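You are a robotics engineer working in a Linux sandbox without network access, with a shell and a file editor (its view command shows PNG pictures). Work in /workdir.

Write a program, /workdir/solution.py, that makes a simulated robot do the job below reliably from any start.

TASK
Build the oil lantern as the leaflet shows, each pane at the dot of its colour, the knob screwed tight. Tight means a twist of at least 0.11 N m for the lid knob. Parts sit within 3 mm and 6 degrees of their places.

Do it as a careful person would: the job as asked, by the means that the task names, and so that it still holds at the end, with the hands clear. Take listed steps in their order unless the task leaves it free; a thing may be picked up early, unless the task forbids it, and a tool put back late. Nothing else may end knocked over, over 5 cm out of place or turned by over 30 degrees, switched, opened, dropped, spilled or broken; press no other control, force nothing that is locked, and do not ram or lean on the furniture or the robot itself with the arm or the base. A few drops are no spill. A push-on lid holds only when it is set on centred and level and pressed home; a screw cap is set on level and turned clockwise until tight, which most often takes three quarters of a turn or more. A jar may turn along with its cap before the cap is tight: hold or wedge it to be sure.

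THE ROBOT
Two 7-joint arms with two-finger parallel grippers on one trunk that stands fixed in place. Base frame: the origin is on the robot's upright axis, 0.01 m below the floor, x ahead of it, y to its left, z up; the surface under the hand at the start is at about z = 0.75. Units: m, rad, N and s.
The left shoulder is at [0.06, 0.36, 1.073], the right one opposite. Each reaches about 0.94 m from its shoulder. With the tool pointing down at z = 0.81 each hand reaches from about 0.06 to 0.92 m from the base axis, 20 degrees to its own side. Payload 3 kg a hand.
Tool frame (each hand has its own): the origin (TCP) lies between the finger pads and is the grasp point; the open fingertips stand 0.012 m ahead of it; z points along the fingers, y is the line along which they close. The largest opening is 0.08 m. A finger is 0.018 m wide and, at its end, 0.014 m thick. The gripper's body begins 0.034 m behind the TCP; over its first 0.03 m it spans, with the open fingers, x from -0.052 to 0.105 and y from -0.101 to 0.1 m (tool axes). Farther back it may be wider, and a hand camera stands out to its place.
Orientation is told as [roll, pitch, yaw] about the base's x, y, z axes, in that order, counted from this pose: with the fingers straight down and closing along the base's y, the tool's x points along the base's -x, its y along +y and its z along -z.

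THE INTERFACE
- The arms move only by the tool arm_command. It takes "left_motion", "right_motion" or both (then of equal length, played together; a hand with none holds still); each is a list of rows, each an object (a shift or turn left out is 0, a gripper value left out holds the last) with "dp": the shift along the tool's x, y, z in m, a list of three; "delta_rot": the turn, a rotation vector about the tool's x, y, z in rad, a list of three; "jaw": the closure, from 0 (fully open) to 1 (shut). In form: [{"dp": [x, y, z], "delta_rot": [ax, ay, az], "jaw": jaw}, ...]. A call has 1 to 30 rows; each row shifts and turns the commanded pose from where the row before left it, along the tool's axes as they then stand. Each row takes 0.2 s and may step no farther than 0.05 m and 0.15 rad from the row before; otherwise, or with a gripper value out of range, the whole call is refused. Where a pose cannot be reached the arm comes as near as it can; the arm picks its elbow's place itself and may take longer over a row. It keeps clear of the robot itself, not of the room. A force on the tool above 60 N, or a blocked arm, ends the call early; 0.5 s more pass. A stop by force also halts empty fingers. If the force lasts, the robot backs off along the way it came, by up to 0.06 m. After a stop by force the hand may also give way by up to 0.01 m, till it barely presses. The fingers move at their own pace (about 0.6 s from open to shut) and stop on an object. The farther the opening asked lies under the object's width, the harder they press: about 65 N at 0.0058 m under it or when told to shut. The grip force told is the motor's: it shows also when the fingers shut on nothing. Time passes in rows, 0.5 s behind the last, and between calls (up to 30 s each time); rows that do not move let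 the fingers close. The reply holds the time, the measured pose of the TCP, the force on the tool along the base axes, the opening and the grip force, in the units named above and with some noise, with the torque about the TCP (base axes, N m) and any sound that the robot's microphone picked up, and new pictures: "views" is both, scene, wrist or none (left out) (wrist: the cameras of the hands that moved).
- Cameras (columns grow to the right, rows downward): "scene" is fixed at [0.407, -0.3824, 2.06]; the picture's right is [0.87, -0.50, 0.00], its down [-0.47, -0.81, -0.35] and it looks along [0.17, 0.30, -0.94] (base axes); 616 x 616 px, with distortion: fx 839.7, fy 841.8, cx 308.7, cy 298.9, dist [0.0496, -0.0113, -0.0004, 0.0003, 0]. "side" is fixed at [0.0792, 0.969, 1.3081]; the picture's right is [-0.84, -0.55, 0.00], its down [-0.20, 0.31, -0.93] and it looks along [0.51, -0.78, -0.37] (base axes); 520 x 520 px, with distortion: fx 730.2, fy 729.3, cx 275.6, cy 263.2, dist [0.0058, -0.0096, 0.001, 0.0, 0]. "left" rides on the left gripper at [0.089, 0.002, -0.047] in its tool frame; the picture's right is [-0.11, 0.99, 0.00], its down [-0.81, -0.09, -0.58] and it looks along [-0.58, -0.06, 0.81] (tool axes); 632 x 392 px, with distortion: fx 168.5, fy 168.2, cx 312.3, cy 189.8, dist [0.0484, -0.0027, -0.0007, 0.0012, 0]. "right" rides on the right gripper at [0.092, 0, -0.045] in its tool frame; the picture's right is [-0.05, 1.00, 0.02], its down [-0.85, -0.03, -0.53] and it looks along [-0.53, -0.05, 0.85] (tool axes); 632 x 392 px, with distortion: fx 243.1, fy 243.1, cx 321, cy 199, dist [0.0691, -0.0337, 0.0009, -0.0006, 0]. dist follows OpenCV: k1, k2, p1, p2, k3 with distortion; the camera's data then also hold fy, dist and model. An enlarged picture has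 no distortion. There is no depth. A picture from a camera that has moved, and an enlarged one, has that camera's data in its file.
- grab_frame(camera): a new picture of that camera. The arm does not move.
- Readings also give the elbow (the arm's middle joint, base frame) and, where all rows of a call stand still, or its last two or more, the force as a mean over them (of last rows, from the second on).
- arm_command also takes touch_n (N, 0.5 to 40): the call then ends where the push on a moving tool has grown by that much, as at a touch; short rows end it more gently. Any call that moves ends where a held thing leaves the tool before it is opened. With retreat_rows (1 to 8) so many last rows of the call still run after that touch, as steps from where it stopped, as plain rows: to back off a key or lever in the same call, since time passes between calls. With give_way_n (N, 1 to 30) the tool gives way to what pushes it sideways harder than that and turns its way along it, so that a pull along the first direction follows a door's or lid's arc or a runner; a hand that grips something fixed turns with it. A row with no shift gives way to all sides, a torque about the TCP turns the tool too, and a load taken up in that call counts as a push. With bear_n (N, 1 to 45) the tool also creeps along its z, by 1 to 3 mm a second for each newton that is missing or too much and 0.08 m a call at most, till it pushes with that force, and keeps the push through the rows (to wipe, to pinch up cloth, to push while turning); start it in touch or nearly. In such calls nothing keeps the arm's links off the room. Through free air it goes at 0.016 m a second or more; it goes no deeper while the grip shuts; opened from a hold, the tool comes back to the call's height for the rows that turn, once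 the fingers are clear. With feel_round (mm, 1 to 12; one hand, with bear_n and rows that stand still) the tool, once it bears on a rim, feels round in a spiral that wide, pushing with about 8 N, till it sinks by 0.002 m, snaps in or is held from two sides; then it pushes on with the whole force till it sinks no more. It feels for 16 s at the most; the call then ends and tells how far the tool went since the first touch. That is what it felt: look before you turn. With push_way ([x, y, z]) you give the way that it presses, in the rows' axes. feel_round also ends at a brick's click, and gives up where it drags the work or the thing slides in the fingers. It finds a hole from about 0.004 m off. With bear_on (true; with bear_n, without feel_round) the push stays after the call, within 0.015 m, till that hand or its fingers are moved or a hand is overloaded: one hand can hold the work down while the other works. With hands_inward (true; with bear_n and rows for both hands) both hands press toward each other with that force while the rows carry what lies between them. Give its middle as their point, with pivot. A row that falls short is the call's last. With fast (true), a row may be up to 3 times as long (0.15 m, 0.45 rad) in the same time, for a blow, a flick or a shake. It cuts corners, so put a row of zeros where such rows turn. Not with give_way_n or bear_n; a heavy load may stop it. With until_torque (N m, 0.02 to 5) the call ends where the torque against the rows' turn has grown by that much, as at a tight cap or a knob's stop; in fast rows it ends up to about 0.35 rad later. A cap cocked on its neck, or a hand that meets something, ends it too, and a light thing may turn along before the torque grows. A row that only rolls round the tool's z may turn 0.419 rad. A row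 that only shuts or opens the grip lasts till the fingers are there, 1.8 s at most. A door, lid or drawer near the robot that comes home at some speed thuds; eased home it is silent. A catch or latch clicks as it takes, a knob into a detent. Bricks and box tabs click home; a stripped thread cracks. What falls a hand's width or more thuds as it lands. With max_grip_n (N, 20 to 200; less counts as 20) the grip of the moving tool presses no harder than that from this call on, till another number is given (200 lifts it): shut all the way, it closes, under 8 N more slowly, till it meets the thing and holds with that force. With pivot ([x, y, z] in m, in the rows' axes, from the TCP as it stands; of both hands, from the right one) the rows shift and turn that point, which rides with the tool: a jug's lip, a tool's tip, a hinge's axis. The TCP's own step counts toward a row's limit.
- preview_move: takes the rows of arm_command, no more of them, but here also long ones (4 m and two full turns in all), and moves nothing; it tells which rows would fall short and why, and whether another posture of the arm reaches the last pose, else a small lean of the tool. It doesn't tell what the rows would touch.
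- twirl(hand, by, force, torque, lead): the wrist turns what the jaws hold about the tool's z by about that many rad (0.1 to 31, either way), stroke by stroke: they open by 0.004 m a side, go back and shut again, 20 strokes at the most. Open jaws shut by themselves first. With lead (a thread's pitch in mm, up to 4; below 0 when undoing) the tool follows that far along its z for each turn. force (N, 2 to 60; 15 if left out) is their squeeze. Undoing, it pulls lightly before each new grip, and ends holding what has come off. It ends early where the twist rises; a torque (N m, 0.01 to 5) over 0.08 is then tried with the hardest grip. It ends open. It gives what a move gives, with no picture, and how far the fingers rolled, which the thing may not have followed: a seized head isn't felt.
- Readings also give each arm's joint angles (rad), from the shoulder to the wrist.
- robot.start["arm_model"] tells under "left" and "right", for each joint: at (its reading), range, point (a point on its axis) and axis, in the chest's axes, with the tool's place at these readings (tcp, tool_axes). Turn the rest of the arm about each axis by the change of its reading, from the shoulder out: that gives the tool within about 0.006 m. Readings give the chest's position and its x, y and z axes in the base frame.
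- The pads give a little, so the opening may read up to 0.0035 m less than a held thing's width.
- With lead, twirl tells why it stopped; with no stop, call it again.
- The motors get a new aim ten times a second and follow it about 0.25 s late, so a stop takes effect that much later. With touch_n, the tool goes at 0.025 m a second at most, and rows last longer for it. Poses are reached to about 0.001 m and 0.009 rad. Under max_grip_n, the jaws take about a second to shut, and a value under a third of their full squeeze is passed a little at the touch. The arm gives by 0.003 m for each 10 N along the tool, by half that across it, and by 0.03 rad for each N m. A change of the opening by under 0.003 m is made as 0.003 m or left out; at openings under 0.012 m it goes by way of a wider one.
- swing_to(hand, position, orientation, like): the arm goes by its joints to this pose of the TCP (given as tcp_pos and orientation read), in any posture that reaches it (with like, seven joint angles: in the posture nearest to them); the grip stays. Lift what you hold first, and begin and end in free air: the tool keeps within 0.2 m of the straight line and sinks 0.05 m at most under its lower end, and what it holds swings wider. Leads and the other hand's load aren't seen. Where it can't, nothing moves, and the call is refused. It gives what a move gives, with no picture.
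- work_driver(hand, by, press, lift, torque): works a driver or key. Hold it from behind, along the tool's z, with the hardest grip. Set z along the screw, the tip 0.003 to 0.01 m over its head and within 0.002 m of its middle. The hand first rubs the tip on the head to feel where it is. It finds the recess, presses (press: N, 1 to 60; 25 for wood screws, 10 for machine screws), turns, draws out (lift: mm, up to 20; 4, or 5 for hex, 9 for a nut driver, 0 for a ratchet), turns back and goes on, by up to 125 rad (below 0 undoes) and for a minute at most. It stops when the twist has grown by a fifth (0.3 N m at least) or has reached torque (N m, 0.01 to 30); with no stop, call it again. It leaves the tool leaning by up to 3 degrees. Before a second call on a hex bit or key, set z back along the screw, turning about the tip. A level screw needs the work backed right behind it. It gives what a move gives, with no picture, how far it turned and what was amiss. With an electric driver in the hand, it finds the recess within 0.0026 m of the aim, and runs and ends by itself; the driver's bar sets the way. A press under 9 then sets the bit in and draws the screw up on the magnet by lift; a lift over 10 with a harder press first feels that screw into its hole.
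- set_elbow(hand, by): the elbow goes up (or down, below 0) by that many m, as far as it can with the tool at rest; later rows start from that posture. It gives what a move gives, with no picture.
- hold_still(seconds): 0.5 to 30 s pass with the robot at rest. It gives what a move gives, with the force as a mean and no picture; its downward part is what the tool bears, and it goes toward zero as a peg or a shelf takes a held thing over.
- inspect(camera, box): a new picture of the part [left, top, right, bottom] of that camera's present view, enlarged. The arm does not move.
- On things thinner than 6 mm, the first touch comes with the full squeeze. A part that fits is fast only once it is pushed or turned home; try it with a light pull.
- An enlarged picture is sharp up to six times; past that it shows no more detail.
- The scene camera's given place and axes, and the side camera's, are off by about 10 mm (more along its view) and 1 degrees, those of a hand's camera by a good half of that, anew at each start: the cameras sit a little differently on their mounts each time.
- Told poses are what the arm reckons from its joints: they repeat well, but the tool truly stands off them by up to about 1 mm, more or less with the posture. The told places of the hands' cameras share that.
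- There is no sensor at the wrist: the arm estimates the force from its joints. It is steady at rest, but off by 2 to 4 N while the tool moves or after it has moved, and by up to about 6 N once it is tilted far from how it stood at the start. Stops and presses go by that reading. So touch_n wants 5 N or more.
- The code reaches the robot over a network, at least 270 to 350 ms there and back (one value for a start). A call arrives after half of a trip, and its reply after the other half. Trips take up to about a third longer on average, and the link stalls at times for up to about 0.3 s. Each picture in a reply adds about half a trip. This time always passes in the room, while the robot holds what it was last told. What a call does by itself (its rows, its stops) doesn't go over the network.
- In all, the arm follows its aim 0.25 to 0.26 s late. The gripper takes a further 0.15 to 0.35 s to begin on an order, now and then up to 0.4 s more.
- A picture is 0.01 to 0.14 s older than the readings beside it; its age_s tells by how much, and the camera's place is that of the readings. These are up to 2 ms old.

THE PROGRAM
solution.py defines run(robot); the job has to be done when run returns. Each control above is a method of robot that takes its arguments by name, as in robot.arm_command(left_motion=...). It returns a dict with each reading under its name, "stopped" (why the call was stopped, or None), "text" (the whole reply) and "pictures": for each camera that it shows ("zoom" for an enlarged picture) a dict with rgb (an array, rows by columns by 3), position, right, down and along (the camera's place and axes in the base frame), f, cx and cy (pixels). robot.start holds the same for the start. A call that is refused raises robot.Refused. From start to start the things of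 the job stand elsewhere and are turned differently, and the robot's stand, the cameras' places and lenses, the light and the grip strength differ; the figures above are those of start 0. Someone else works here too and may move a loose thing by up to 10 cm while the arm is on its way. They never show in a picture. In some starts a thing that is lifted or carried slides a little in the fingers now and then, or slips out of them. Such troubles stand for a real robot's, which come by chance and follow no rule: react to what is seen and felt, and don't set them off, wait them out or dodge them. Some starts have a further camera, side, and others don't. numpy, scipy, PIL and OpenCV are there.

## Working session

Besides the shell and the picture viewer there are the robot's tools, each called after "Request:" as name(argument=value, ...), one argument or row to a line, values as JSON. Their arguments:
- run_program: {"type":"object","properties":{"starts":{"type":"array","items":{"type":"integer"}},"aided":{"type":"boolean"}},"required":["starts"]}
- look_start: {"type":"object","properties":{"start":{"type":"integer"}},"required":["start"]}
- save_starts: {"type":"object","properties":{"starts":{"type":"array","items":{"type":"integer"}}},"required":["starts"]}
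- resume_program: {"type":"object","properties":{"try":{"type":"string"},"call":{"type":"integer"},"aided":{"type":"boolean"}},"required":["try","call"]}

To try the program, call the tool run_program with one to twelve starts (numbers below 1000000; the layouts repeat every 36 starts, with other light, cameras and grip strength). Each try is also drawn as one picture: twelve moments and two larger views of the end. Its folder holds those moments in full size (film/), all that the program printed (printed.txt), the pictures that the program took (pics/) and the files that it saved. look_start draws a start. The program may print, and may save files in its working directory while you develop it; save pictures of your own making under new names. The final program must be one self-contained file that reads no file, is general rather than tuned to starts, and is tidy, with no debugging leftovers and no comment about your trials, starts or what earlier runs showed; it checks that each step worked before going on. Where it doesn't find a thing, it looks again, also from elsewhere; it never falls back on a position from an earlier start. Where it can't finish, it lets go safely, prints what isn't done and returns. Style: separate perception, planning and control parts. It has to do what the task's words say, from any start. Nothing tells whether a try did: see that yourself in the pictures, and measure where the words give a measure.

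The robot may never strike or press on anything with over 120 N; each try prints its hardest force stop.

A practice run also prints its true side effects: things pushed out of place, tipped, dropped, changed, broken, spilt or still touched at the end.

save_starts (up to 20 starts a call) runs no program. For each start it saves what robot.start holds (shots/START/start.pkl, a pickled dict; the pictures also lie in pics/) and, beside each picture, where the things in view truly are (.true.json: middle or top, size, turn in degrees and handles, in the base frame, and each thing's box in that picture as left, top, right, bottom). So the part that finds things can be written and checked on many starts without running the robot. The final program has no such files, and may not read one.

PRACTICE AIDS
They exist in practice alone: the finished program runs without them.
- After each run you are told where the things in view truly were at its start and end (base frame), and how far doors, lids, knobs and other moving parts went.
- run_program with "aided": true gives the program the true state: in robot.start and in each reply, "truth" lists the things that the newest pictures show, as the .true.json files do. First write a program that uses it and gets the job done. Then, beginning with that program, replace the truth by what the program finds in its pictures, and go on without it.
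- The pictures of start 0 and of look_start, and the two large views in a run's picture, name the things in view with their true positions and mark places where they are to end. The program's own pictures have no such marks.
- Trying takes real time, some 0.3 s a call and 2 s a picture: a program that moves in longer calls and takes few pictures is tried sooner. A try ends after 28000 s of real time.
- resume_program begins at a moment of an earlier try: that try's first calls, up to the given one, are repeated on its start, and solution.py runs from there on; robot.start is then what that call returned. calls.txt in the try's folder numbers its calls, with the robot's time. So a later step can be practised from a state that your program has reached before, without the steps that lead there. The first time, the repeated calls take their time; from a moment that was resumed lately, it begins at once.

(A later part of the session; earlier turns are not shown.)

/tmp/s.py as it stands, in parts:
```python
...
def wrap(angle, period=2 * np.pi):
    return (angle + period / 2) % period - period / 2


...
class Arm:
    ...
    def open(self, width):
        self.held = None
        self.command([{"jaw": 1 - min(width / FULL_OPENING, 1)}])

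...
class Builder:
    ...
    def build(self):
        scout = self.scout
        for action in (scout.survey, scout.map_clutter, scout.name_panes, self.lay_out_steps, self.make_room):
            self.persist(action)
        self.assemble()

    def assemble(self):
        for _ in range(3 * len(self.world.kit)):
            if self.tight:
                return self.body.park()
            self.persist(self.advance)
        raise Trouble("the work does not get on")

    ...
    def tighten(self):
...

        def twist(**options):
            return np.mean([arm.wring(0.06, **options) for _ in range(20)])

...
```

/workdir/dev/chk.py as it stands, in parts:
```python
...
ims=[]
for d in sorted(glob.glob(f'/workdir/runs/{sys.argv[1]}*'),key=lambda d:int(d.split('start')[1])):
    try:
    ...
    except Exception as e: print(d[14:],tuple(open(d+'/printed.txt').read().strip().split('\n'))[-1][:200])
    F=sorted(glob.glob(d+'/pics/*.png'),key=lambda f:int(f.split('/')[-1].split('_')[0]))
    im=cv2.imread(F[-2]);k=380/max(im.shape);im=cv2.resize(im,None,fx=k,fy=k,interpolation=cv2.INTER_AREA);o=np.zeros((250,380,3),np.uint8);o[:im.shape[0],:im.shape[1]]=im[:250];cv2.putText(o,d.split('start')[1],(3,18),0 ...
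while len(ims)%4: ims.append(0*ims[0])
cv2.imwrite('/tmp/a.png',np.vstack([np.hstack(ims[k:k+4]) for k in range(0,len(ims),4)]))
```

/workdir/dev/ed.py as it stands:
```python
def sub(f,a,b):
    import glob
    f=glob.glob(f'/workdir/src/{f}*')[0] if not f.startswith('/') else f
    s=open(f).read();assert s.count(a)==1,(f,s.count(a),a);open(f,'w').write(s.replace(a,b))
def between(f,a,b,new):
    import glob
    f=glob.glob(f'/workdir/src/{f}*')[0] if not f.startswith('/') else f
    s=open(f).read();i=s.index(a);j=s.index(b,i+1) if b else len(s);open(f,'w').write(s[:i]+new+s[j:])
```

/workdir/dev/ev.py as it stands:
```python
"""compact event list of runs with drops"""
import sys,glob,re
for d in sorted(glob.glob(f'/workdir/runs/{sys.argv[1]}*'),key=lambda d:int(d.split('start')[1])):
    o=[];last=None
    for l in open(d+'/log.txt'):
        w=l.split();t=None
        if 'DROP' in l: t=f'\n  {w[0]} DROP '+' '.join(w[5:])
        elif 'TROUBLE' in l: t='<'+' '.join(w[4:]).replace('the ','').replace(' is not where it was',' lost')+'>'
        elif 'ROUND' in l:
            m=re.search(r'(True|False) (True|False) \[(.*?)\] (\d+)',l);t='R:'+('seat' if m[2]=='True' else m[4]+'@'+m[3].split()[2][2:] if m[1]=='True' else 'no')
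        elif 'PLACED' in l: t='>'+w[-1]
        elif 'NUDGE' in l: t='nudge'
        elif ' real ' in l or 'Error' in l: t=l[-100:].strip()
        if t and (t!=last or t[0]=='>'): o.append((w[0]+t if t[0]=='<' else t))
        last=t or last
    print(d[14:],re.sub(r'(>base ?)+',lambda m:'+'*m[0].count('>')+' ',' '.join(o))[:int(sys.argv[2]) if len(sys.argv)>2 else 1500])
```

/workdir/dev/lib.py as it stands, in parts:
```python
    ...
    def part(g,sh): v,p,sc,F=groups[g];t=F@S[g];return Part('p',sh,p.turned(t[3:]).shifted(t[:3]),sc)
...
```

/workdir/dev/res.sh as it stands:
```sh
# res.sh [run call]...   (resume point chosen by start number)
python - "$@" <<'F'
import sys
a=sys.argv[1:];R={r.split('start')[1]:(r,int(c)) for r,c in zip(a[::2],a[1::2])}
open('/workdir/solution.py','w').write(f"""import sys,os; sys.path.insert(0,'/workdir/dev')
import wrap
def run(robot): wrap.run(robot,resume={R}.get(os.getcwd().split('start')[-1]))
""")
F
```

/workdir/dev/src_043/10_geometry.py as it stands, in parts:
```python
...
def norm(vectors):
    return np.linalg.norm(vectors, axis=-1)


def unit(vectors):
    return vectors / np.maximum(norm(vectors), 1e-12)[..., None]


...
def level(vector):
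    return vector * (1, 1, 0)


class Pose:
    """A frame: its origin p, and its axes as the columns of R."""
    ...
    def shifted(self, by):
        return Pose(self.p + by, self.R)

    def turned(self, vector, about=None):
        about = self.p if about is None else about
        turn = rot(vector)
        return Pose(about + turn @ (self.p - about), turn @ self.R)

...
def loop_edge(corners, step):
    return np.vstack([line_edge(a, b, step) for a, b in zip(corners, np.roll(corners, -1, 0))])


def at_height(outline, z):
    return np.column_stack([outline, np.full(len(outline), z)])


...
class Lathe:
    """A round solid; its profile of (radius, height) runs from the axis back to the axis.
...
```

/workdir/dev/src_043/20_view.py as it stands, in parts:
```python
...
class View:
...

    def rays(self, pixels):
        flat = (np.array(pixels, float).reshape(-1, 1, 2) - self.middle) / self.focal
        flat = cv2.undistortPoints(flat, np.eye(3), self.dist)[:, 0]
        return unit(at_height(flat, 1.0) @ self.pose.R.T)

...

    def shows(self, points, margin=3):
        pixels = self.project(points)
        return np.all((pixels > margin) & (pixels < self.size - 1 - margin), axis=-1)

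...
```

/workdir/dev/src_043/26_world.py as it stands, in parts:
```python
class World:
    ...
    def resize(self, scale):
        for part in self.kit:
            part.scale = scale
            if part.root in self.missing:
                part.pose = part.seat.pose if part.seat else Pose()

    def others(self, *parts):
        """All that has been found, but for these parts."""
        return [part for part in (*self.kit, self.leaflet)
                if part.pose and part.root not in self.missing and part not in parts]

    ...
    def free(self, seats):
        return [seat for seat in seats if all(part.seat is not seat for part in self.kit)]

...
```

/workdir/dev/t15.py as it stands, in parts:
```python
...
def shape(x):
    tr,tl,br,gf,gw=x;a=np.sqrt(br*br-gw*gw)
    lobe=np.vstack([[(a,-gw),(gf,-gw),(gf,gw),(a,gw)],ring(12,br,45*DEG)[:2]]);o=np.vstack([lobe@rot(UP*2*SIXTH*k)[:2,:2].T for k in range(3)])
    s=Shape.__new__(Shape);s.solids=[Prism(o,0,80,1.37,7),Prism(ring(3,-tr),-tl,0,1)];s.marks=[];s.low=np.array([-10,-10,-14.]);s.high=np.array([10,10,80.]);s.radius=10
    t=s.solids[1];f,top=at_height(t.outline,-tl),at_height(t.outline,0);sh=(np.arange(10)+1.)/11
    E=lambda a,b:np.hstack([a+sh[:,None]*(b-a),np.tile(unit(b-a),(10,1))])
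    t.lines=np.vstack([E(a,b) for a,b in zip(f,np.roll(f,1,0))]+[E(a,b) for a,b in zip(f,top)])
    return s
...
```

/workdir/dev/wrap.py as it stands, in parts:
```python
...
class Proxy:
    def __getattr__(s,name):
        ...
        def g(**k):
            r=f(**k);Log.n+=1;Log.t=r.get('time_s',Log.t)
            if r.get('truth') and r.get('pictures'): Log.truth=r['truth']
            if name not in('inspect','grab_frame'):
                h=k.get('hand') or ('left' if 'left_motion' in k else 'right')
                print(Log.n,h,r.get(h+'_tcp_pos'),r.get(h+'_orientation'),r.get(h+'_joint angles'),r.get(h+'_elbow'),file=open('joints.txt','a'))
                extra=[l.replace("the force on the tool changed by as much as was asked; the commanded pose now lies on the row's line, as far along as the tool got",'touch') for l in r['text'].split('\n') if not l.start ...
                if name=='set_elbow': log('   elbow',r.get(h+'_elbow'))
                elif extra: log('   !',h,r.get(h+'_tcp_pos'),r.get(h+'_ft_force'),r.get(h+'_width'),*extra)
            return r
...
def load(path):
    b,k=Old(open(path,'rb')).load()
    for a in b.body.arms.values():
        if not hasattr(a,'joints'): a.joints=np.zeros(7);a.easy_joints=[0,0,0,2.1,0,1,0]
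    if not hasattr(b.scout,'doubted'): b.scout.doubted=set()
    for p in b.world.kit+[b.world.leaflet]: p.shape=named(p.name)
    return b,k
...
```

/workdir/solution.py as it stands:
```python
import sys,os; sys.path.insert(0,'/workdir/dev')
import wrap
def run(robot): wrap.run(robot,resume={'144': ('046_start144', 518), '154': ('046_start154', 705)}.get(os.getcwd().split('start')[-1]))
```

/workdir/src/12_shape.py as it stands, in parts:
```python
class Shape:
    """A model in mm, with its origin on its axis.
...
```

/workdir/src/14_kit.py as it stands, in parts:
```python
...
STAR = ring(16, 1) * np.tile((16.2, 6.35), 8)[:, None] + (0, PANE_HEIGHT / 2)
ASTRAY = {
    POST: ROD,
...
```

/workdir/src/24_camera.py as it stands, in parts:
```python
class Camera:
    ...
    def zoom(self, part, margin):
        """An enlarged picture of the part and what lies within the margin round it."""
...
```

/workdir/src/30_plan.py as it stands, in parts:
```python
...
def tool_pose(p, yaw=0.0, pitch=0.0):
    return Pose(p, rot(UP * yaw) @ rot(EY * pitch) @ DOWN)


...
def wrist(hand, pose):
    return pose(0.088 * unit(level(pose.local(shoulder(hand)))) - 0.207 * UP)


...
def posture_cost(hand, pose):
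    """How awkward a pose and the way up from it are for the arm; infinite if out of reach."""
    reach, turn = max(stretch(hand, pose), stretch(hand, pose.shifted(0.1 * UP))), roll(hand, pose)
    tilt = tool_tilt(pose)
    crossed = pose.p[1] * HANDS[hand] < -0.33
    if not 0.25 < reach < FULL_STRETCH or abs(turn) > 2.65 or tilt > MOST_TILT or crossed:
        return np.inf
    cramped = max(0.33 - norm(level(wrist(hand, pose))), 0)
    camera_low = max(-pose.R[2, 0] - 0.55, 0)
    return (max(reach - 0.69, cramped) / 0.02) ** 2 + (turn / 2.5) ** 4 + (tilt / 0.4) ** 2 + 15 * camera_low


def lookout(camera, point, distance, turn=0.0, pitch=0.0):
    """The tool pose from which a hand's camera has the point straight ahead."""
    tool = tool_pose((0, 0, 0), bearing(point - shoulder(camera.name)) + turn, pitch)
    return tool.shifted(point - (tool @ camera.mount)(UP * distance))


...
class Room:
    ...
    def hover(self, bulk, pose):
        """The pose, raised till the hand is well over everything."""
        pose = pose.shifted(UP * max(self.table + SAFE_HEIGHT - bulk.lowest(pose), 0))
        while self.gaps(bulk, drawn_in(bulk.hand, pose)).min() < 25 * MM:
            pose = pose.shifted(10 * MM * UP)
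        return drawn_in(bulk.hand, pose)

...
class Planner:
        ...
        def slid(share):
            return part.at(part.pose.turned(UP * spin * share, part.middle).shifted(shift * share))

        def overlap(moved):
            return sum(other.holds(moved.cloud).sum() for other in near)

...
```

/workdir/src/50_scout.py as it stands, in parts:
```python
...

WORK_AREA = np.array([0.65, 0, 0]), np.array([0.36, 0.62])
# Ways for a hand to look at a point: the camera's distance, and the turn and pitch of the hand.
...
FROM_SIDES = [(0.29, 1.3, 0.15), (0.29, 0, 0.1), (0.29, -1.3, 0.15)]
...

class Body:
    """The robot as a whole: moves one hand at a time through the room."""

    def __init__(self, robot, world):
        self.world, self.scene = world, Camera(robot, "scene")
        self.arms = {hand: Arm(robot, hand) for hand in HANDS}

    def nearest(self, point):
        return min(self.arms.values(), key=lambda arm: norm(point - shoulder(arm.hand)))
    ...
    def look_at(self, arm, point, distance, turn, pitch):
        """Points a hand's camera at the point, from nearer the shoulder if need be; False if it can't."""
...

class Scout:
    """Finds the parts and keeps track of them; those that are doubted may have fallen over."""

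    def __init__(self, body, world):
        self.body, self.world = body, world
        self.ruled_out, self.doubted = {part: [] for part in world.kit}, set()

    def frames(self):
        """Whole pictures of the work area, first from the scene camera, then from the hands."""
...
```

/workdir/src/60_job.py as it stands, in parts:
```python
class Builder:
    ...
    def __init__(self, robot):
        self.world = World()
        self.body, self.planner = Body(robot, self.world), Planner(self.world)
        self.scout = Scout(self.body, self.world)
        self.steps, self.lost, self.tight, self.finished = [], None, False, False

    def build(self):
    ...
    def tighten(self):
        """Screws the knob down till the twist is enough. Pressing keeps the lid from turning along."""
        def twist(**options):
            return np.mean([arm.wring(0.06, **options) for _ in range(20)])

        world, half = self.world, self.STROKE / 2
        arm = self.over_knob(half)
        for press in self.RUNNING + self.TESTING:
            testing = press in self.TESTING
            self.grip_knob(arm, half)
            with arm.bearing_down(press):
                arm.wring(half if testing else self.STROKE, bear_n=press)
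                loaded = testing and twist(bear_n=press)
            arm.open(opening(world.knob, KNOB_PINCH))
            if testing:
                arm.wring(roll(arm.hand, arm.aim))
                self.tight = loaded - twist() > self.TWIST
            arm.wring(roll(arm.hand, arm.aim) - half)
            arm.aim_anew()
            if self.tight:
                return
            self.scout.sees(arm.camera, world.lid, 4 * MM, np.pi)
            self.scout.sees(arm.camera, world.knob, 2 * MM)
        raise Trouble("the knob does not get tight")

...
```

```bash
cd /workdir && python dev/ev.py 047 500; python dev/ev.py 048 500; cd dev; python chk.py 047 | cut -c1-150; python chk.py 048 | cut -c1-150; cd ..; awk '$1>=540 && $1<=580' runs/047_start144/log.txt | grep -v "settle\|elbow\|---\| side " | sed -E 's/ +/ /g' | cut -c1-110 | head -32
```

```text
047_start144 ++ >crown >bowl >lid 882  1494 real 1568 cpu 14
048_start154 R:seat 856  1622 real 659 cpu 5
047_start144 twist [0.09, 0.14, 0.22] bowl [ 0.1 -0.  95. ] lid [  1.2  -2.7 110.3] knob [  0.9  -2.5 136.2] pecks 4 lean 0
048_start154 twist [0.26] bowl [-0.4  1.4 95.2] lid [ -0.2  -2.3 110.2] knob [ -0.2  -2.3 135.8] pecks -9 lean 0
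541 989 #214 see base 0.29 d[-0.1 0.3 -0. ] r[-0. -0. 0.] 0.1s
542 989 #215 see green pane 0.82 d[-0. 0. -0.1] r[ 0.2 -0.5 -0.9] 0.0s
542 989 PLACED green pane [-0. 0. -0.1] base
542 989 PLAN crown right cost 2.1 w37.6 tilt 0 roll -0.1 at [ 0.7 -0.326 0.75 ] -> base 0.1s
544 995 #216 see crown 0.91 d[-0.4 0.3 -0.4] r[-0. 0. 0.] 0.1s
545 1001 reached [ 0.1 -0.3 -0.5] [ 0. -0. 0.]
546 1001 #217 see crown 0.88 d[ 0.6 0.1 -0.6] r[ 0. 0. -0.] 0.1s
548 1004 reached [ 0.7 -0.1 -0.8] [ 0. -0. 0.]
549 1006 shut crown 37.8
552 1012 #218 see base 0.84 d[-1.1 0.1 0. ] r[-0. 0. 0.1] 0.1s
553 1012 #219 held crown 0.90 d[-0.3 0.8 -0.2] r[0. 0.1 0.9] 0.2s
554 1016 reached [ 0.6 -0.1 -0.4] [-0. -0.1 0.1]
555 1016 #220 see base 0.82 d[-0.1 0. 0. ] r[-0. 0. -0.] 0.1s
556 1016 #221 held crown 0.88 d[-0. 0.1 0. ] r[ 0. -0. 0.] 0.2s
558 1021 reached [0.9 0.4 2.2] [ 0. -0.1 0.1]
562 1025 #222 see base 0.85 d[ 0.3 -0.2 0. ] r[-0. 0. -0.] 0.1s
563 1025 #223 see crown 0.91 d[ 0.3 0.4 -0.6] r[-0.2 -0. -0. ] 0.0s
563 1025 PLACED crown [ 0.3 0.4 -0.6] base
563 1025 PLAN bowl left cost 0.6 w54.1 tilt 0 roll 0.5 at [0.574 0.079 0.75 ] -> crown 0.4s
567 1041 #224 see bowl 0.81 d[ 0.6 -1.7 -0.1] r[0. 0. 0.] 0.1s
568 1047 reached [-0.1 -0.4 -0.8] [-0.2 -0.2 0.1]
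569 1047 #225 see bowl 0.77 d[ 0.2 0.1 -0.3] r[0. 0. 0.] 0.1s
571 1050 reached [-0.3 -0.4 -0.5] [-0.1 -0.1 0.1]
572 1052 shut bowl 52.6
575 1056 #226 see base 0.82 d[ 1. -1.6 0. ] r[-0. 0. -0.1] 0.1s
576 1056 #227 see crown 0.83 d[-0.2 0. -0. ] r[ 0.3 -0.1 0.1] 0.2s
577 1056 #228 held bowl 0.81 d[-0.4 -0.3 0.2] r[ 0.1 0.2 -0. ] 0.2s
578 1060 reached [ 0. 0.5 -0.9] [-0. 0. 0.1]
579 1060 #229 see base 0.85 d[0.2 0. 0. ] r[-0. 0. 0.] 0.1s
580 1060 #230 see crown 0.84 d[-0. 0. 0.] r[ 0.1 -0. -0. ] 0.0s
```

```bash
cd /workdir/dev && cat > e49.py <<'E'
from ed import *
sub('60','''        self.steps, self.lost, self.tight, self.finished = [], None, False, False
''','''        self.steps, self.lost, self.twist, self.finished = [], None, 0.0, False

    @property
    def tight(self):
        return self.twist > self.TWIST
''')
sub('60','''                self.tight = loaded - twist() > self.TWIST''','''                self.twist = loaded - torque()''')
sub('60','''        def twist(**options):''','''        def torque(**options):''')
sub('60','''testing and twist(bear_n=press)''','''testing and torque(bear_n=press)''')
sub('60','''        self.assemble()

''','''        self.assemble()
        print(f"The lantern is built; the knob took a twist of {self.twist:.2f} N m.")

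''')
sub('/workdir/dev/wrap.py','''    if not hasattr(b.scout,'doubted')''','''    if not hasattr(b,'twist'): b.twist=0.2*b.__dict__.pop('tight',0)
    if not hasattr(b.scout,'doubted')''')
E
python e49.py; cd ..; cat src/*.py > /tmp/s.py; awk 'length>108 {print FILENAME": "FNR": "$0}' src/*.py; python -m pyflakes /tmp/s.py 2>&1 | head -5; python - <<'E'
import re,ast
s=open('/tmp/s.py').read();t=ast.parse(s)
names=[n.name for n in ast.walk(t) if isinstance(n,(ast.FunctionDef,ast.ClassDef))]+[x.id for n in t.body if isinstance(n,ast.Assign) for y in n.targets for x in ast.walk(y) if isinstance(x,ast.Name)]
print('unused',[n for n in names if len(re.findall(r'\b'+n+r'\b',s))<2])
L=s.split('\n')
print('spacing',[(i+1,l[:30]) for i,l in enumerate(L) if re.match(r'(class|def|@)',l) and not L[i-1].startswith('@') and not (L[i-1]==L[i-2]=='' and L[i-3])])
print('blank3',[i for i in range(2,len(L)) if L[i]==L[i-1]==L[i-2]==''])
E
```

```text
src/14_kit.py: 77:     PANE: Shape(PANE.solids, [loop_edge(at_height(STAR, y)[:, [0, 2, 1]], 4) for y in (-1.4, 1.4)], turns=2),
src/14_kit.py: 78:     CANDLE: Shape(CANDLE.solids + [Lathe([(0, 32.4), (0.7, 32.4), (0.7, 39), (0, 39)], 0.7, smooth=(1, 2))]),
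src/24_camera.py: 190:     face = part.pose.R @ max([UP, -UP, *([EY, -EY] if part.shape is PANE else [unit(level(up))])], key=up.dot)
src/30_plan.py: 77:     return (max(reach - 0.69, cramped) / 0.02) ** 2 + (turn / 2.5) ** 4 + (tilt / 0.4) ** 2 + 15 * camera_low
src/30_plan.py: 109:             yield pinch.cost + 2 * abs(pitch), pinch, tool_pose(touch, yaw * DEG, pitch) @ Pose(-8 * MM * UP)
src/30_plan.py: 234:             height = max(self.hover(bulk, Pose(level(pose.p) + UP * height, pose.R)).p[2] for pose in across)
src/30_plan.py: 323:         near = [other for other in world.others(part) if norm(other.middle - part.middle) < other.extent + 0.2]
src/30_plan.py: 328:             blocked = (overlap(slid(gone / length)) > overlap(part) + 3 for gone in range(10, length + 6, 10))
src/30_plan.py: 346:                 way = [tool.turned(UP * spin * share, top).shifted(shift * share) for share in (0.35, 0.7, 1)]
src/50_scout.py: 48:             pose = lookout(arm.camera, point, distance + farther, turn, pitch).turned(homeward * lean, point)
src/50_scout.py: 253:         return [arm.camera.zoom(part, margin) for way in FROM_SIDES if self.body.look_at(arm, part.middle, *way)]
src/60_job.py: 28:         for action in (scout.survey, scout.map_clutter, scout.name_panes, self.lay_out_steps, self.make_room):
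src/60_job.py: 60:         steps = [[(part, self.world.free(seats)[0]) for part, seats in step.items() if part.seat not in seats]
python3.13: No module named pyflakes
unused ['__matmul__', '__call__', 'on_level']
spacing [(48, 'def rot(vector):'), (381, 'def oblong(half_x, half_y):'), (521, 'def camera_pose(picture):'), (757, 'class Camera:'), (994, 'class World:')]
blank3 []
```

```bash
cd /workdir/dev && cat > e50.py <<'E'
from ed import *
between('20','''    def rays(self''','''    def shows(''','')
sub('14','''    PANE: Shape(PANE.solids, [loop_edge(at_height(STAR, y)[:, [0, 2, 1]], 4) for y in (-1.4, 1.4)], turns=2),
    CANDLE: Shape(CANDLE.solids + [Lathe([(0, 32.4), (0.7, 32.4), (0.7, 39), (0, 39)], 0.7, smooth=(1, 2))]),
''','''    PANE: Shape(PANE.solids, [loop_edge(at_height(STAR, y)[:, [0, 2, 1]], 4) for y in (-1.4, 1.4)], 2),
    CANDLE: Shape(CANDLE.solids + [WICK]),
''')
sub('14','''ASTRAY = {''','''WICK = Lathe([(0, 32.4), (0.7, 32.4), (0.7, 39), (0, 39)], 0.7, smooth=(1, 2))
ASTRAY = {''')
sub('24','''    face = part.pose.R @ max([UP, -UP, *([EY, -EY] if part.shape is PANE else [unit(level(up))])], key=up.dot)
''','''    sides = [EY, -EY] if part.shape is PANE else [unit(level(up))]
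    face = part.pose.R @ max([UP, -UP, *sides], key=up.dot)
''')
sub('30','''    cramped = max(0.33 - norm(level(wrist(hand, pose))), 0)
''','''    strain = max(reach - 0.69, 0.33 - norm(level(wrist(hand, pose))), 0)
''')
sub('30','(max(reach - 0.69, cramped) / 0.02) ** 2','(strain / 0.02) ** 2')
sub('30','''            yield pinch.cost + 2 * abs(pitch), pinch, tool_pose(touch, yaw * DEG, pitch) @ Pose(-8 * MM * UP)
''','''            grip = tool_pose(touch, yaw * DEG, pitch) @ Pose(-8 * MM * UP)
            yield pinch.cost + 2 * abs(pitch), pinch, grip
''')
sub('30','''            height = max(self.hover(bulk, Pose(level(pose.p) + UP * height, pose.R)).p[2] for pose in across)
''','''            lowered = [Pose(level(pose.p) + UP * height, pose.R) for pose in across]
            height = max(self.hover(bulk, pose).p[2] for pose in lowered)
''')
sub('30','''        near = [other for other in world.others(part) if norm(other.middle - part.middle) < other.extent + 0.2]
''','''        near = [other for other in world.others(part)
                if norm(other.middle - part.middle) < other.extent + 0.2]
''')
sub('30','''            blocked = (overlap(slid(gone / length)) > overlap(part) + 3 for gone in range(10, length + 6, 10))
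''','''            blocked = (overlap(slid(gone / length)) > overlap(part) + 3
                       for gone in range(10, length + 6, 10))
''')
sub('30','''                way = [tool.turned(UP * spin * share, top).shifted(shift * share) for share in (0.35, 0.7, 1)]
''','''                way = [tool.turned(UP * spin * share, top).shifted(shift * share)
                       for share in (0.35, 0.7, 1)]
''')
sub('50','''            pose = lookout(arm.camera, point, distance + farther, turn, pitch).turned(homeward * lean, point)
''','''            pose = lookout(arm.camera, point, distance + farther, turn, pitch)
            pose = pose.turned(homeward * lean, point)
''')
sub('50','''        return [arm.camera.zoom(part, margin) for way in FROM_SIDES if self.body.look_at(arm, part.middle, *way)]
''','''        return [arm.camera.zoom(part, margin)
                for way in FROM_SIDES if self.body.look_at(arm, part.middle, *way)]
''')
sub('60','''        for action in (scout.survey, scout.map_clutter, scout.name_panes, self.lay_out_steps, self.make_room):
''','''        for action in (scout.survey, scout.map_clutter, scout.name_panes,
                       self.lay_out_steps, self.make_room):
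''')
sub('60','''        steps = [[(part, self.world.free(seats)[0]) for part, seats in step.items() if part.seat not in seats]
                 for step in self.steps]
''','''        free = self.world.free
        steps = [[(part, free(seats)[0]) for part, seats in step.items() if part.seat not in seats]
                 for step in self.steps]
''')
s=open('/workdir/src/50_scout.py').read()
i,j,k=s.index('WORK_AREA = '),s.index('class Body'),s.index('class Scout')
H=lambda n:'# '+'-'*75+f'\n# {n}\n# '+'-'*75+'\n\n'
open('/workdir/src/45_body.py','w').write(s[j:k])
open('/workdir/src/50_scout.py','w').write(H('Scouting')+s[i:j]+s[k:])
s=open('/workdir/src/60_job.py').read();open('/workdir/src/60_job.py','w').write(H('Job')+s.lstrip('\n'))
sub('00','''Job         the''','''Scouting    carries the cameras to where they can find and measure a part
Job         the''')
E
python e50.py; cat > build.sh <<'E'
python - <<'F'
import glob
open('/workdir/solution.py','w').write('\n\n\n'.join(open(f).read().strip('\n') for f in sorted(glob.glob('/workdir/src/*.py')))+'\n')
F
cd /workdir && python -c "import solution" && wc -l solution.py && rm -rf __pycache__
E
bash build.sh; python - <<'E'
import symtable,builtins
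s=open('/workdir/solution.py').read();t=symtable.symtable(s,'s','exec');G={x.get_name() for x in t.get_symbols() if x.is_assigned() or x.is_imported() or x.is_namespace()}
def walk(t):
    for x in t.get_symbols():
        if x.is_global() and x.get_name() not in G and not hasattr(builtins,x.get_name()): print('undefined',t.get_name(),x.get_name())
    for c in t.get_children(): walk(c)
walk(t)
E
grep -n "\.rays\|on_level" /workdir/solution.py; python plansim.py '046_start14[45]'
```

```text
2246 solution.py
046_start144 yel:R3 pur:R3 blu:R13/23e>rack blu:R3 red:R18/38e>rack gre:R22/15e>rack gre:R13/38* 5
046_start145 ora:R8e>rack 5
```

Request:
run_program(
  starts=[20,21,22,23,24,25],
)

```text
start 20: the program ran to its end; ended at 1609 s after 890 calls; force stops 1, the hardest at 60 N; side effects: none; picture: runs/049_start20/film.png
truly, at the start (base frame, m): grooved post middle [0.631, 0.215, 0.811], turned 75.0 degrees; grooved post middle [0.651, 0.168, 0.811], turned -87.0 degrees; grooved post middle [0.675, 0.234, 0.811], turned 36.0 degrees; grooved post middle [0.695, 0.187, 0.811], turned 48.0 degrees; grooved post middle [0.72, 0.253, 0.811], turned -151.0 degrees; grooved post middle [0.74, 0.207, 0.811], turned -55.0 degrees; red pane middle [0.767, -0.194, 0.795], turned -87.0 degrees; orange pane middle [0.871, -0.188, 0.795], turned -87.0 degrees; yellow pane middle [0.802, -0.192, 0.795], turned 93.0 degrees; green pane middle [0.732, -0.196, 0.795], turned 93.0 degrees; blue pane middle [0.697, -0.198, 0.795], turned -87.0 degrees; purple pane middle [0.836, -0.19, 0.795], turned -87.0 degrees; drip dish middle [0.556, -0.209, 0.757], turned -78.0 degrees; candle cup middle [0.714, 0.378, 0.761], turned 140.0 degrees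; votive candle middle [0.518, 0.292, 0.766], turned 60.0 degrees; lantern crown middle [0.495, -0.095, 0.755], turned 105.0 degrees
truly, at the end (base frame, m): grooved post middle [0.799, 0.056, 0.807], turned 59.0 degrees; grooved post middle [0.797, -0.048, 0.807], turned -61.0 degrees; grooved post middle [0.737, -0.047, 0.807], turned 119.0 degrees; grooved post middle [0.739, 0.058, 0.807], turned -1.0 degrees; grooved post middle [0.828, 0.004, 0.807], turned -1.0 degrees; grooved post middle [0.708, 0.006, 0.807], turned 59.0 degrees; red pane middle [0.724, 0.032, 0.806], turned -121.0 degrees; orange pane middle [0.723, -0.02, 0.806], turned -61.0 degrees; yellow pane middle [0.767, -0.047, 0.806], turned -1.0 degrees; green pane middle [0.813, -0.022, 0.806], turned 59.0 degrees; blue pane middle [0.814, 0.03, 0.806], turned -61.0 degrees; purple pane middle [0.769, 0.057, 0.806], turned 179.0 degrees; drip dish middle [0.768, 0.005, 0.769], turned -109.0 degrees; candle cup middle [0.768, 0.005, 0.776], turned 79.0 degrees; votive candle middle [0.768, 0.005, 0.786], turned 44.0 degrees; lantern crown middle [0.768, 0.005, 0.854], turned 178.0 degrees
The lantern is built; the knob took a twist of 0.18 N m.

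start 21: the program ran to its end; ended at 1514 s after 874 calls; force stops 0; side effects: none; picture: runs/049_start21/film.png
truly, at the start (base frame, m): grooved post middle [0.578, 0.271, 0.81], turned 72.0 degrees; grooved post middle [0.594, 0.224, 0.81], turned -120.0 degrees; grooved post middle [0.623, 0.286, 0.81], turned -47.0 degrees; grooved post middle [0.639, 0.239, 0.81], turned 14.0 degrees; grooved post middle [0.668, 0.302, 0.81], turned -120.0 degrees; grooved post middle [0.684, 0.254, 0.81], turned 159.0 degrees; red pane middle [0.515, -0.107, 0.794], turned 72.0 degrees; orange pane middle [0.613, -0.14, 0.794], turned -108.0 degrees; yellow pane middle [0.58, -0.129, 0.794], turned -108.0 degrees; green pane middle [0.483, -0.096, 0.794], turned -108.0 degrees; blue pane middle [0.645, -0.151, 0.794], turned 72.0 degrees; purple pane middle [0.548, -0.118, 0.794], turned -108.0 degrees; drip dish middle [0.881, -0.229, 0.757], turned -179.0 degrees; candle cup middle [0.401, 0.26, 0.76], turned -82.0 degrees; votive candle middle [0.454, 0.124, 0.766], turned 87.0 degrees; lantern crown middle [0.55, -0.251, 0.754], turned 86.0 degrees
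truly, at the end (base frame, m): grooved post middle [0.744, 0.012, 0.806], turned 16.0 degrees; grooved post middle [0.73, -0.045, 0.806], turned -164.0 degrees; grooved post middle [0.673, -0.061, 0.806], turned 16.0 degrees; grooved post middle [0.63, -0.02, 0.806], turned 76.0 degrees; grooved post middle [0.702, 0.054, 0.806], turned -44.0 degrees; grooved post middle [0.645, 0.038, 0.806], turned 136.0 degrees; red pane middle [0.652, -0.04, 0.805], turned 136.0 degrees; orange pane middle [0.701, -0.053, 0.805], turned -165.0 degrees; yellow pane middle [0.737, -0.017, 0.805], turned -104.0 degrees; green pane middle [0.723, 0.033, 0.805], turned -44.0 degrees; blue pane middle [0.673, 0.046, 0.805], turned 16.0 degrees; purple pane middle [0.638, 0.009, 0.805], turned -104.0 degrees; drip dish middle [0.688, -0.003, 0.768], turned -121.0 degrees; candle cup middle [0.688, -0.002, 0.776], turned -51.0 degrees; votive candle middle [0.688, -0.003, 0.785], turned 73.0 degrees; lantern crown middle [0.687, -0.003, 0.852], turned 76.0 degrees
The lantern is built; the knob took a twist of 0.18 N m.

start 22: the program ran to its end; ended at 1446 s after 787 calls; force stops 0; side effects: none; picture: runs/049_start22/film.png
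truly, at the start (base frame, m): grooved post middle [0.668, 0.11, 0.806], turned 89.0 degrees; grooved post middle [0.667, 0.056, 0.806], turned -87.0 degrees; grooved post middle [0.72, 0.109, 0.806], turned 140.0 degrees; grooved post middle [0.719, 0.055, 0.806], turned 150.0 degrees; grooved post middle [0.771, 0.107, 0.806], turned -126.0 degrees; grooved post middle [0.77, 0.054, 0.806], turned -112.0 degrees; red pane middle [0.716, -0.267, 0.788], turned 71.0 degrees; orange pane middle [0.646, -0.242, 0.788], turned 71.0 degrees; yellow pane middle [0.681, -0.254, 0.788], turned 72.0 degrees; green pane middle [0.786, -0.291, 0.788], turned -109.0 degrees; blue pane middle [0.751, -0.279, 0.788], turned -109.0 degrees; purple pane middle [0.611, -0.23, 0.788], turned 71.0 degrees; drip dish middle [0.607, -0.015, 0.748], turned 79.0 degrees; candle cup middle [0.904, 0.123, 0.752], turned -97.0 degrees; votive candle middle [0.518, -0.09, 0.758], turned -136.0 degrees; lantern crown middle [0.534, -0.409, 0.745], turned 10.0 degrees
truly, at the end (base frame, m): grooved post middle [0.805, -0.061, 0.802], turned 148.0 degrees; grooved post middle [0.802, -0.125, 0.802], turned -32.0 degrees; grooved post middle [0.746, -0.155, 0.802], turned 148.0 degrees; grooved post middle [0.751, -0.027, 0.802], turned -152.0 degrees; grooved post middle [0.694, -0.057, 0.802], turned -92.0 degrees; grooved post middle [0.692, -0.121, 0.802], turned -152.0 degrees; red pane middle [0.693, -0.089, 0.8], turned 88.0 degrees; orange pane middle [0.719, -0.138, 0.8], turned 147.0 degrees; yellow pane middle [0.775, -0.14, 0.8], turned 28.0 degrees; green pane middle [0.803, -0.093, 0.8], turned -93.0 degrees; blue pane middle [0.778, -0.044, 0.8], turned -33.0 degrees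; purple pane middle [0.723, -0.042, 0.8], turned 27.0 degrees; drip dish middle [0.749, -0.092, 0.76], turned -178.0 degrees; candle cup middle [0.748, -0.093, 0.769], turned -99.0 degrees; votive candle middle [0.748, -0.092, 0.778], turned -93.0 degrees; lantern crown middle [0.748, -0.091, 0.851], turned 149.0 degrees
The lantern is built; the knob took a twist of 0.30 N m.

start 23: the program ran to its end; ended at 1138 s after 520 calls; force stops 0; side effects: none; picture: runs/049_start23/film.png
truly, at the start (base frame, m): grooved post middle [0.568, 0.137, 0.794], turned -71.0 degrees; grooved post middle [0.568, 0.084, 0.794], turned -167.0 degrees; grooved post middle [0.618, 0.136, 0.794], turned 17.0 degrees; grooved post middle [0.618, 0.085, 0.794], turned 156.0 degrees; grooved post middle [0.668, 0.137, 0.794], turned 38.0 degrees; grooved post middle [0.668, 0.084, 0.794], turned 52.0 degrees; red pane middle [0.712, -0.189, 0.777], turned 101.0 degrees; orange pane middle [0.783, -0.175, 0.777], turned 101.0 degrees; yellow pane middle [0.748, -0.182, 0.777], turned -79.0 degrees; green pane middle [0.819, -0.169, 0.777], turned -79.0 degrees; blue pane middle [0.854, -0.162, 0.777], turned 101.0 degrees; purple pane middle [0.677, -0.195, 0.777], turned 101.0 degrees; drip dish middle [0.742, 0.31, 0.738], turned -64.0 degrees; candle cup middle [0.837, 0.055, 0.742], turned -98.0 degrees; votive candle middle [0.494, 0.057, 0.748], turned 38.0 degrees; lantern crown middle [0.547, -0.357, 0.736], turned 124.0 degrees
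truly, at the end (base frame, m): grooved post middle [0.776, -0.065, 0.79], turned -21.0 degrees; grooved post middle [0.765, -0.004, 0.79], turned 161.0 degrees; grooved post middle [0.707, 0.018, 0.79], turned -20.0 degrees; grooved post middle [0.73, -0.105, 0.79], turned 160.0 degrees; grooved post middle [0.668, 0.137, 0.794], turned 38.0 degrees; grooved post middle [0.649, 0.088, 0.798], turned 52.0 degrees; red pane middle [0.712, -0.189, 0.777], turned 101.0 degrees; orange pane middle [0.783, -0.175, 0.777], turned 101.0 degrees; yellow pane middle [0.748, -0.182, 0.777], turned -79.0 degrees; green pane middle [0.819, -0.169, 0.777], turned -79.0 degrees; blue pane middle [0.854, -0.162, 0.777], turned 101.0 degrees; purple pane middle [0.677, -0.195, 0.777], turned 101.0 degrees; drip dish middle [0.718, -0.044, 0.75], turned -145.0 degrees; candle cup middle [0.719, -0.044, 0.758], turned 167.0 degrees; votive candle middle [0.719, -0.043, 0.768], turned -57.0 degrees; lantern crown middle [0.547, -0.357, 0.736], turned 124.0 degrees
Stopped: the post is not to be seen. Not done: setting in the post, setting in the post, setting in the purple pane, setting in the red pane, setting in the yellow pane, setting in the orange pane, setting in the green pane, setting in the blue pane, setting in the crown, setting in the bowl, setting in the lid, setting in the knob, tightening the knob.

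start 24: the program ran to its end; ended at 1328 s after 726 calls; force stops 0; side effects: none; picture: runs/049_start24/film.png
truly, at the start (base frame, m): grooved post middle [0.599, 0.225, 0.796], turned -94.0 degrees; grooved post middle [0.597, 0.171, 0.796], turned 98.0 degrees; grooved post middle [0.651, 0.223, 0.796], turned -175.0 degrees; grooved post middle [0.648, 0.169, 0.796], turned 123.0 degrees; grooved post middle [0.702, 0.221, 0.796], turned 98.0 degrees; grooved post middle [0.7, 0.167, 0.796], turned -130.0 degrees; red pane middle [0.487, -0.137, 0.779], turned -90.0 degrees; orange pane middle [0.524, -0.136, 0.779], turned -90.0 degrees; yellow pane middle [0.598, -0.136, 0.779], turned 90.0 degrees; green pane middle [0.561, -0.136, 0.779], turned 90.0 degrees; blue pane middle [0.672, -0.135, 0.779], turned 90.0 degrees; purple pane middle [0.635, -0.135, 0.779], turned 90.0 degrees; drip dish middle [0.519, 0.173, 0.739], turned -94.0 degrees; candle cup middle [0.717, 0.322, 0.743], turned -19.0 degrees; votive candle middle [0.626, 0.403, 0.748], turned 88.0 degrees; lantern crown middle [0.603, -0.308, 0.736], turned -80.0 degrees
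truly, at the end (base frame, m): grooved post middle [0.687, -0.032, 0.792], turned 168.0 degrees; grooved post middle [0.71, 0.076, 0.792], turned 168.0 degrees; grooved post middle [0.648, 0.088, 0.792], turned 108.0 degrees; grooved post middle [0.625, -0.019, 0.792], turned 108.0 degrees; grooved post middle [0.73, 0.015, 0.792], turned 108.0 degrees; grooved post middle [0.605, 0.042, 0.792], turned -72.0 degrees; red pane middle [0.615, 0.011, 0.791], turned -72.0 degrees; orange pane middle [0.655, -0.026, 0.791], turned -13.0 degrees; yellow pane middle [0.708, -0.009, 0.791], turned 48.0 degrees; green pane middle [0.72, 0.045, 0.791], turned 108.0 degrees; blue pane middle [0.679, 0.082, 0.791], turned 167.0 degrees; purple pane middle [0.626, 0.065, 0.791], turned 48.0 degrees; drip dish middle [0.667, 0.028, 0.751], turned -78.0 degrees; candle cup middle [0.667, 0.029, 0.759], turned 0.0 degrees; votive candle middle [0.667, 0.029, 0.769], turned 32.0 degrees; lantern crown middle [0.667, 0.028, 0.842], turned -12.0 degrees
The lantern is built; the knob took a twist of 0.29 N m.

start 25: the program ran to its end; ended at 1380 s after 763 calls; force stops 0; side effects: none; picture: runs/049_start25/film.png
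truly, at the start (base frame, m): grooved post middle [0.618, 0.223, 0.797], turned -173.0 degrees; grooved post middle [0.623, 0.173, 0.797], turned -46.0 degrees; grooved post middle [0.667, 0.228, 0.797], turned 99.0 degrees; grooved post middle [0.672, 0.178, 0.797], turned -53.0 degrees; grooved post middle [0.715, 0.233, 0.797], turned -144.0 degrees; grooved post middle [0.72, 0.183, 0.797], turned -118.0 degrees; red pane middle [0.612, -0.138, 0.78], turned -121.0 degrees; orange pane middle [0.732, -0.21, 0.78], turned 59.0 degrees; yellow pane middle [0.762, -0.228, 0.78], turned 59.0 degrees; green pane middle [0.672, -0.174, 0.78], turned 59.0 degrees; blue pane middle [0.702, -0.192, 0.78], turned -121.0 degrees; purple pane middle [0.642, -0.156, 0.78], turned 59.0 degrees; drip dish middle [0.788, 0.111, 0.743], turned 57.0 degrees; candle cup middle [0.788, 0.253, 0.746], turned -144.0 degrees; votive candle middle [0.801, -0.4, 0.752], turned 88.0 degrees; lantern crown middle [0.469, -0.189, 0.74], turned -175.0 degrees
truly, at the end (base frame, m): grooved post middle [0.73, 0.003, 0.793], turned 124.0 degrees; grooved post middle [0.704, -0.051, 0.793], turned -175.0 degrees; grooved post middle [0.636, 0.048, 0.793], turned 124.0 degrees; grooved post middle [0.61, -0.006, 0.793], turned 64.0 degrees; grooved post middle [0.696, 0.053, 0.793], turned -56.0 degrees; grooved post middle [0.644, -0.056, 0.793], turned -115.0 degrees; red pane middle [0.622, 0.021, 0.792], turned -116.0 degrees; orange pane middle [0.627, -0.031, 0.792], turned 124.0 degrees; yellow pane middle [0.674, -0.053, 0.792], turned 4.0 degrees; green pane middle [0.717, -0.024, 0.792], turned 64.0 degrees; blue pane middle [0.713, 0.029, 0.792], turned -56.0 degrees; purple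 pane middle [0.665, 0.051, 0.792], turned 5.0 degrees; drip dish middle [0.669, -0.001, 0.754], turned 77.0 degrees; candle cup middle [0.669, -0.001, 0.762], turned -110.0 degrees; votive candle middle [0.669, -0.002, 0.771], turned 132.0 degrees; lantern crown middle [0.67, -0.002, 0.84], turned -176.0 degrees
The lantern is built; the knob took a twist of 0.18 N m.
```

```bash
cd /workdir && cp solution.py dev/solution_049.py && cat > dev/pics.py <<'E'
"""pics.py run t0 t1 [cols scale]: montage of the program's pictures between two calls"""
import sys,glob,re,cv2,numpy as np
d=f'/workdir/runs/{sys.argv[1]}';a,b=int(sys.argv[2]),int(sys.argv[3]);cols=int(sys.argv[4]) if len(sys.argv)>4 else 5;W=1500//cols;H=W*392//632
C=[l.split() for l in open(d+'/calls.txt')];C=[int(c[0]) for c in C if c[3] in('inspect','grab_frame')]
F=sorted(glob.glob(d+'/pics/*.png'),key=lambda f:int(f.split('/')[-1].split('_')[0]));F=F[len(F)-len(C):];ims=[]
for c,f in zip(C,F):
    if a<=c<=b:
        im=cv2.imread(f);k=min(W/im.shape[1],H/im.shape[0]);im=cv2.resize(im,None,fx=k,fy=k,interpolation=cv2.INTER_AREA)[:H,:W];o=np.zeros((H,W,3),np.uint8);o[:im.shape[0],:im.shape[1]]=im;cv2.putText(o,str(c),(3,16),0,.55,(0,255,255),2);ims.append(o)
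while len(ims)%cols: ims.append(0*ims[0])
cv2.imwrite('/tmp/a.png',np.vstack([np.hstack(ims[k:k+cols]) for k in range(0,len(ims),cols)]))
E
grep -n grab_frame runs/049_start23/calls.txt | cut -d' ' -f1 | cut -d: -f1 | tr '\n' ' '
```

```text
6 64 83 85 88 340 346 348 350 354 364 370 372 374 379 392 400 402 404 408 412 419 426 428 437 443 445 447 459 466 468 470 484 490 492 494 497 502 509 512 514 
```

```bash
cd /workdir && python dev/pics.py 049_start23 316 340 4; sed -n 322,330p runs/049_start23/calls.txt
```

```text
322 627.0 s arm_command
323 627.3 s inspect
324 628.7 s arm_command
325 631.7 s arm_command
326 633.1 s arm_command
327 634.8 s arm_command
328 636.3 s arm_command
329 643.2 s arm_command
330 644.9 s arm_command
```

View /tmp/a.png

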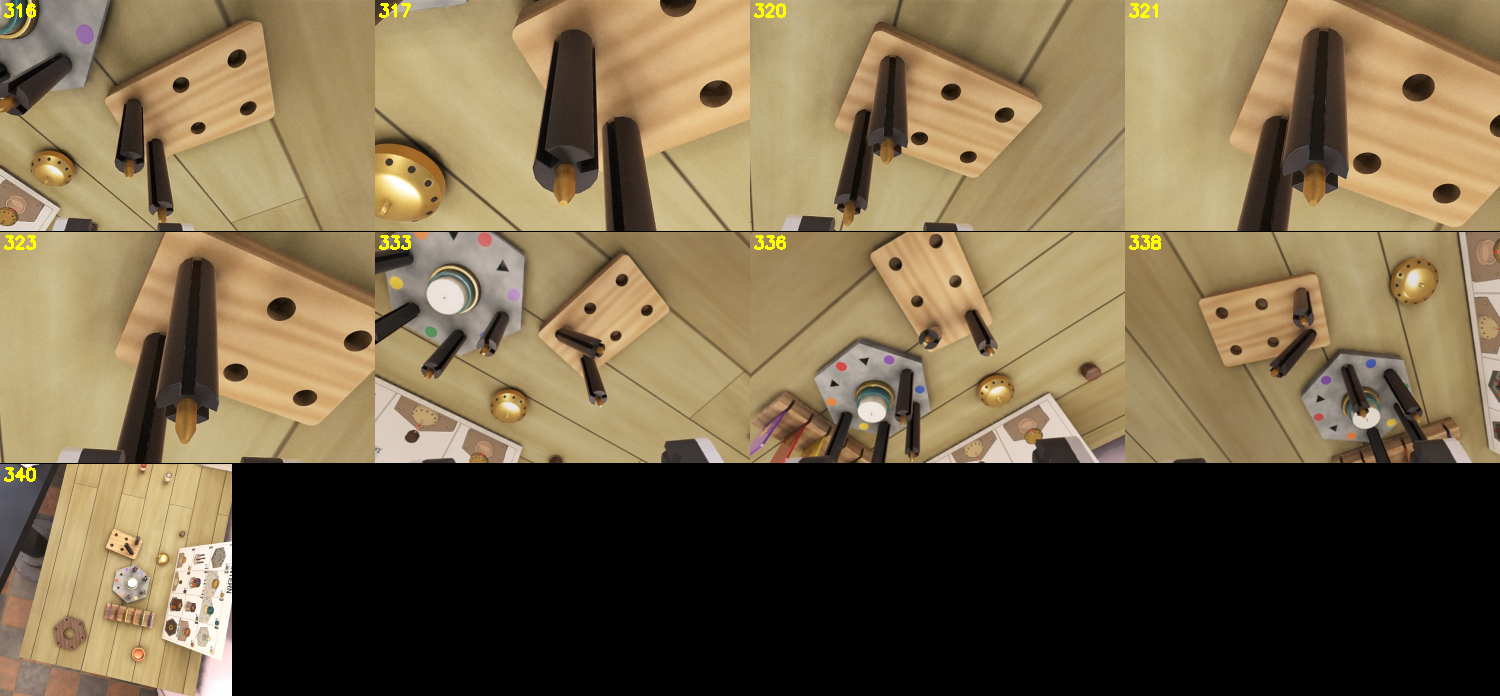

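```bash
cd /workdir/dev && bash res.sh
```

```text
(no output)
```

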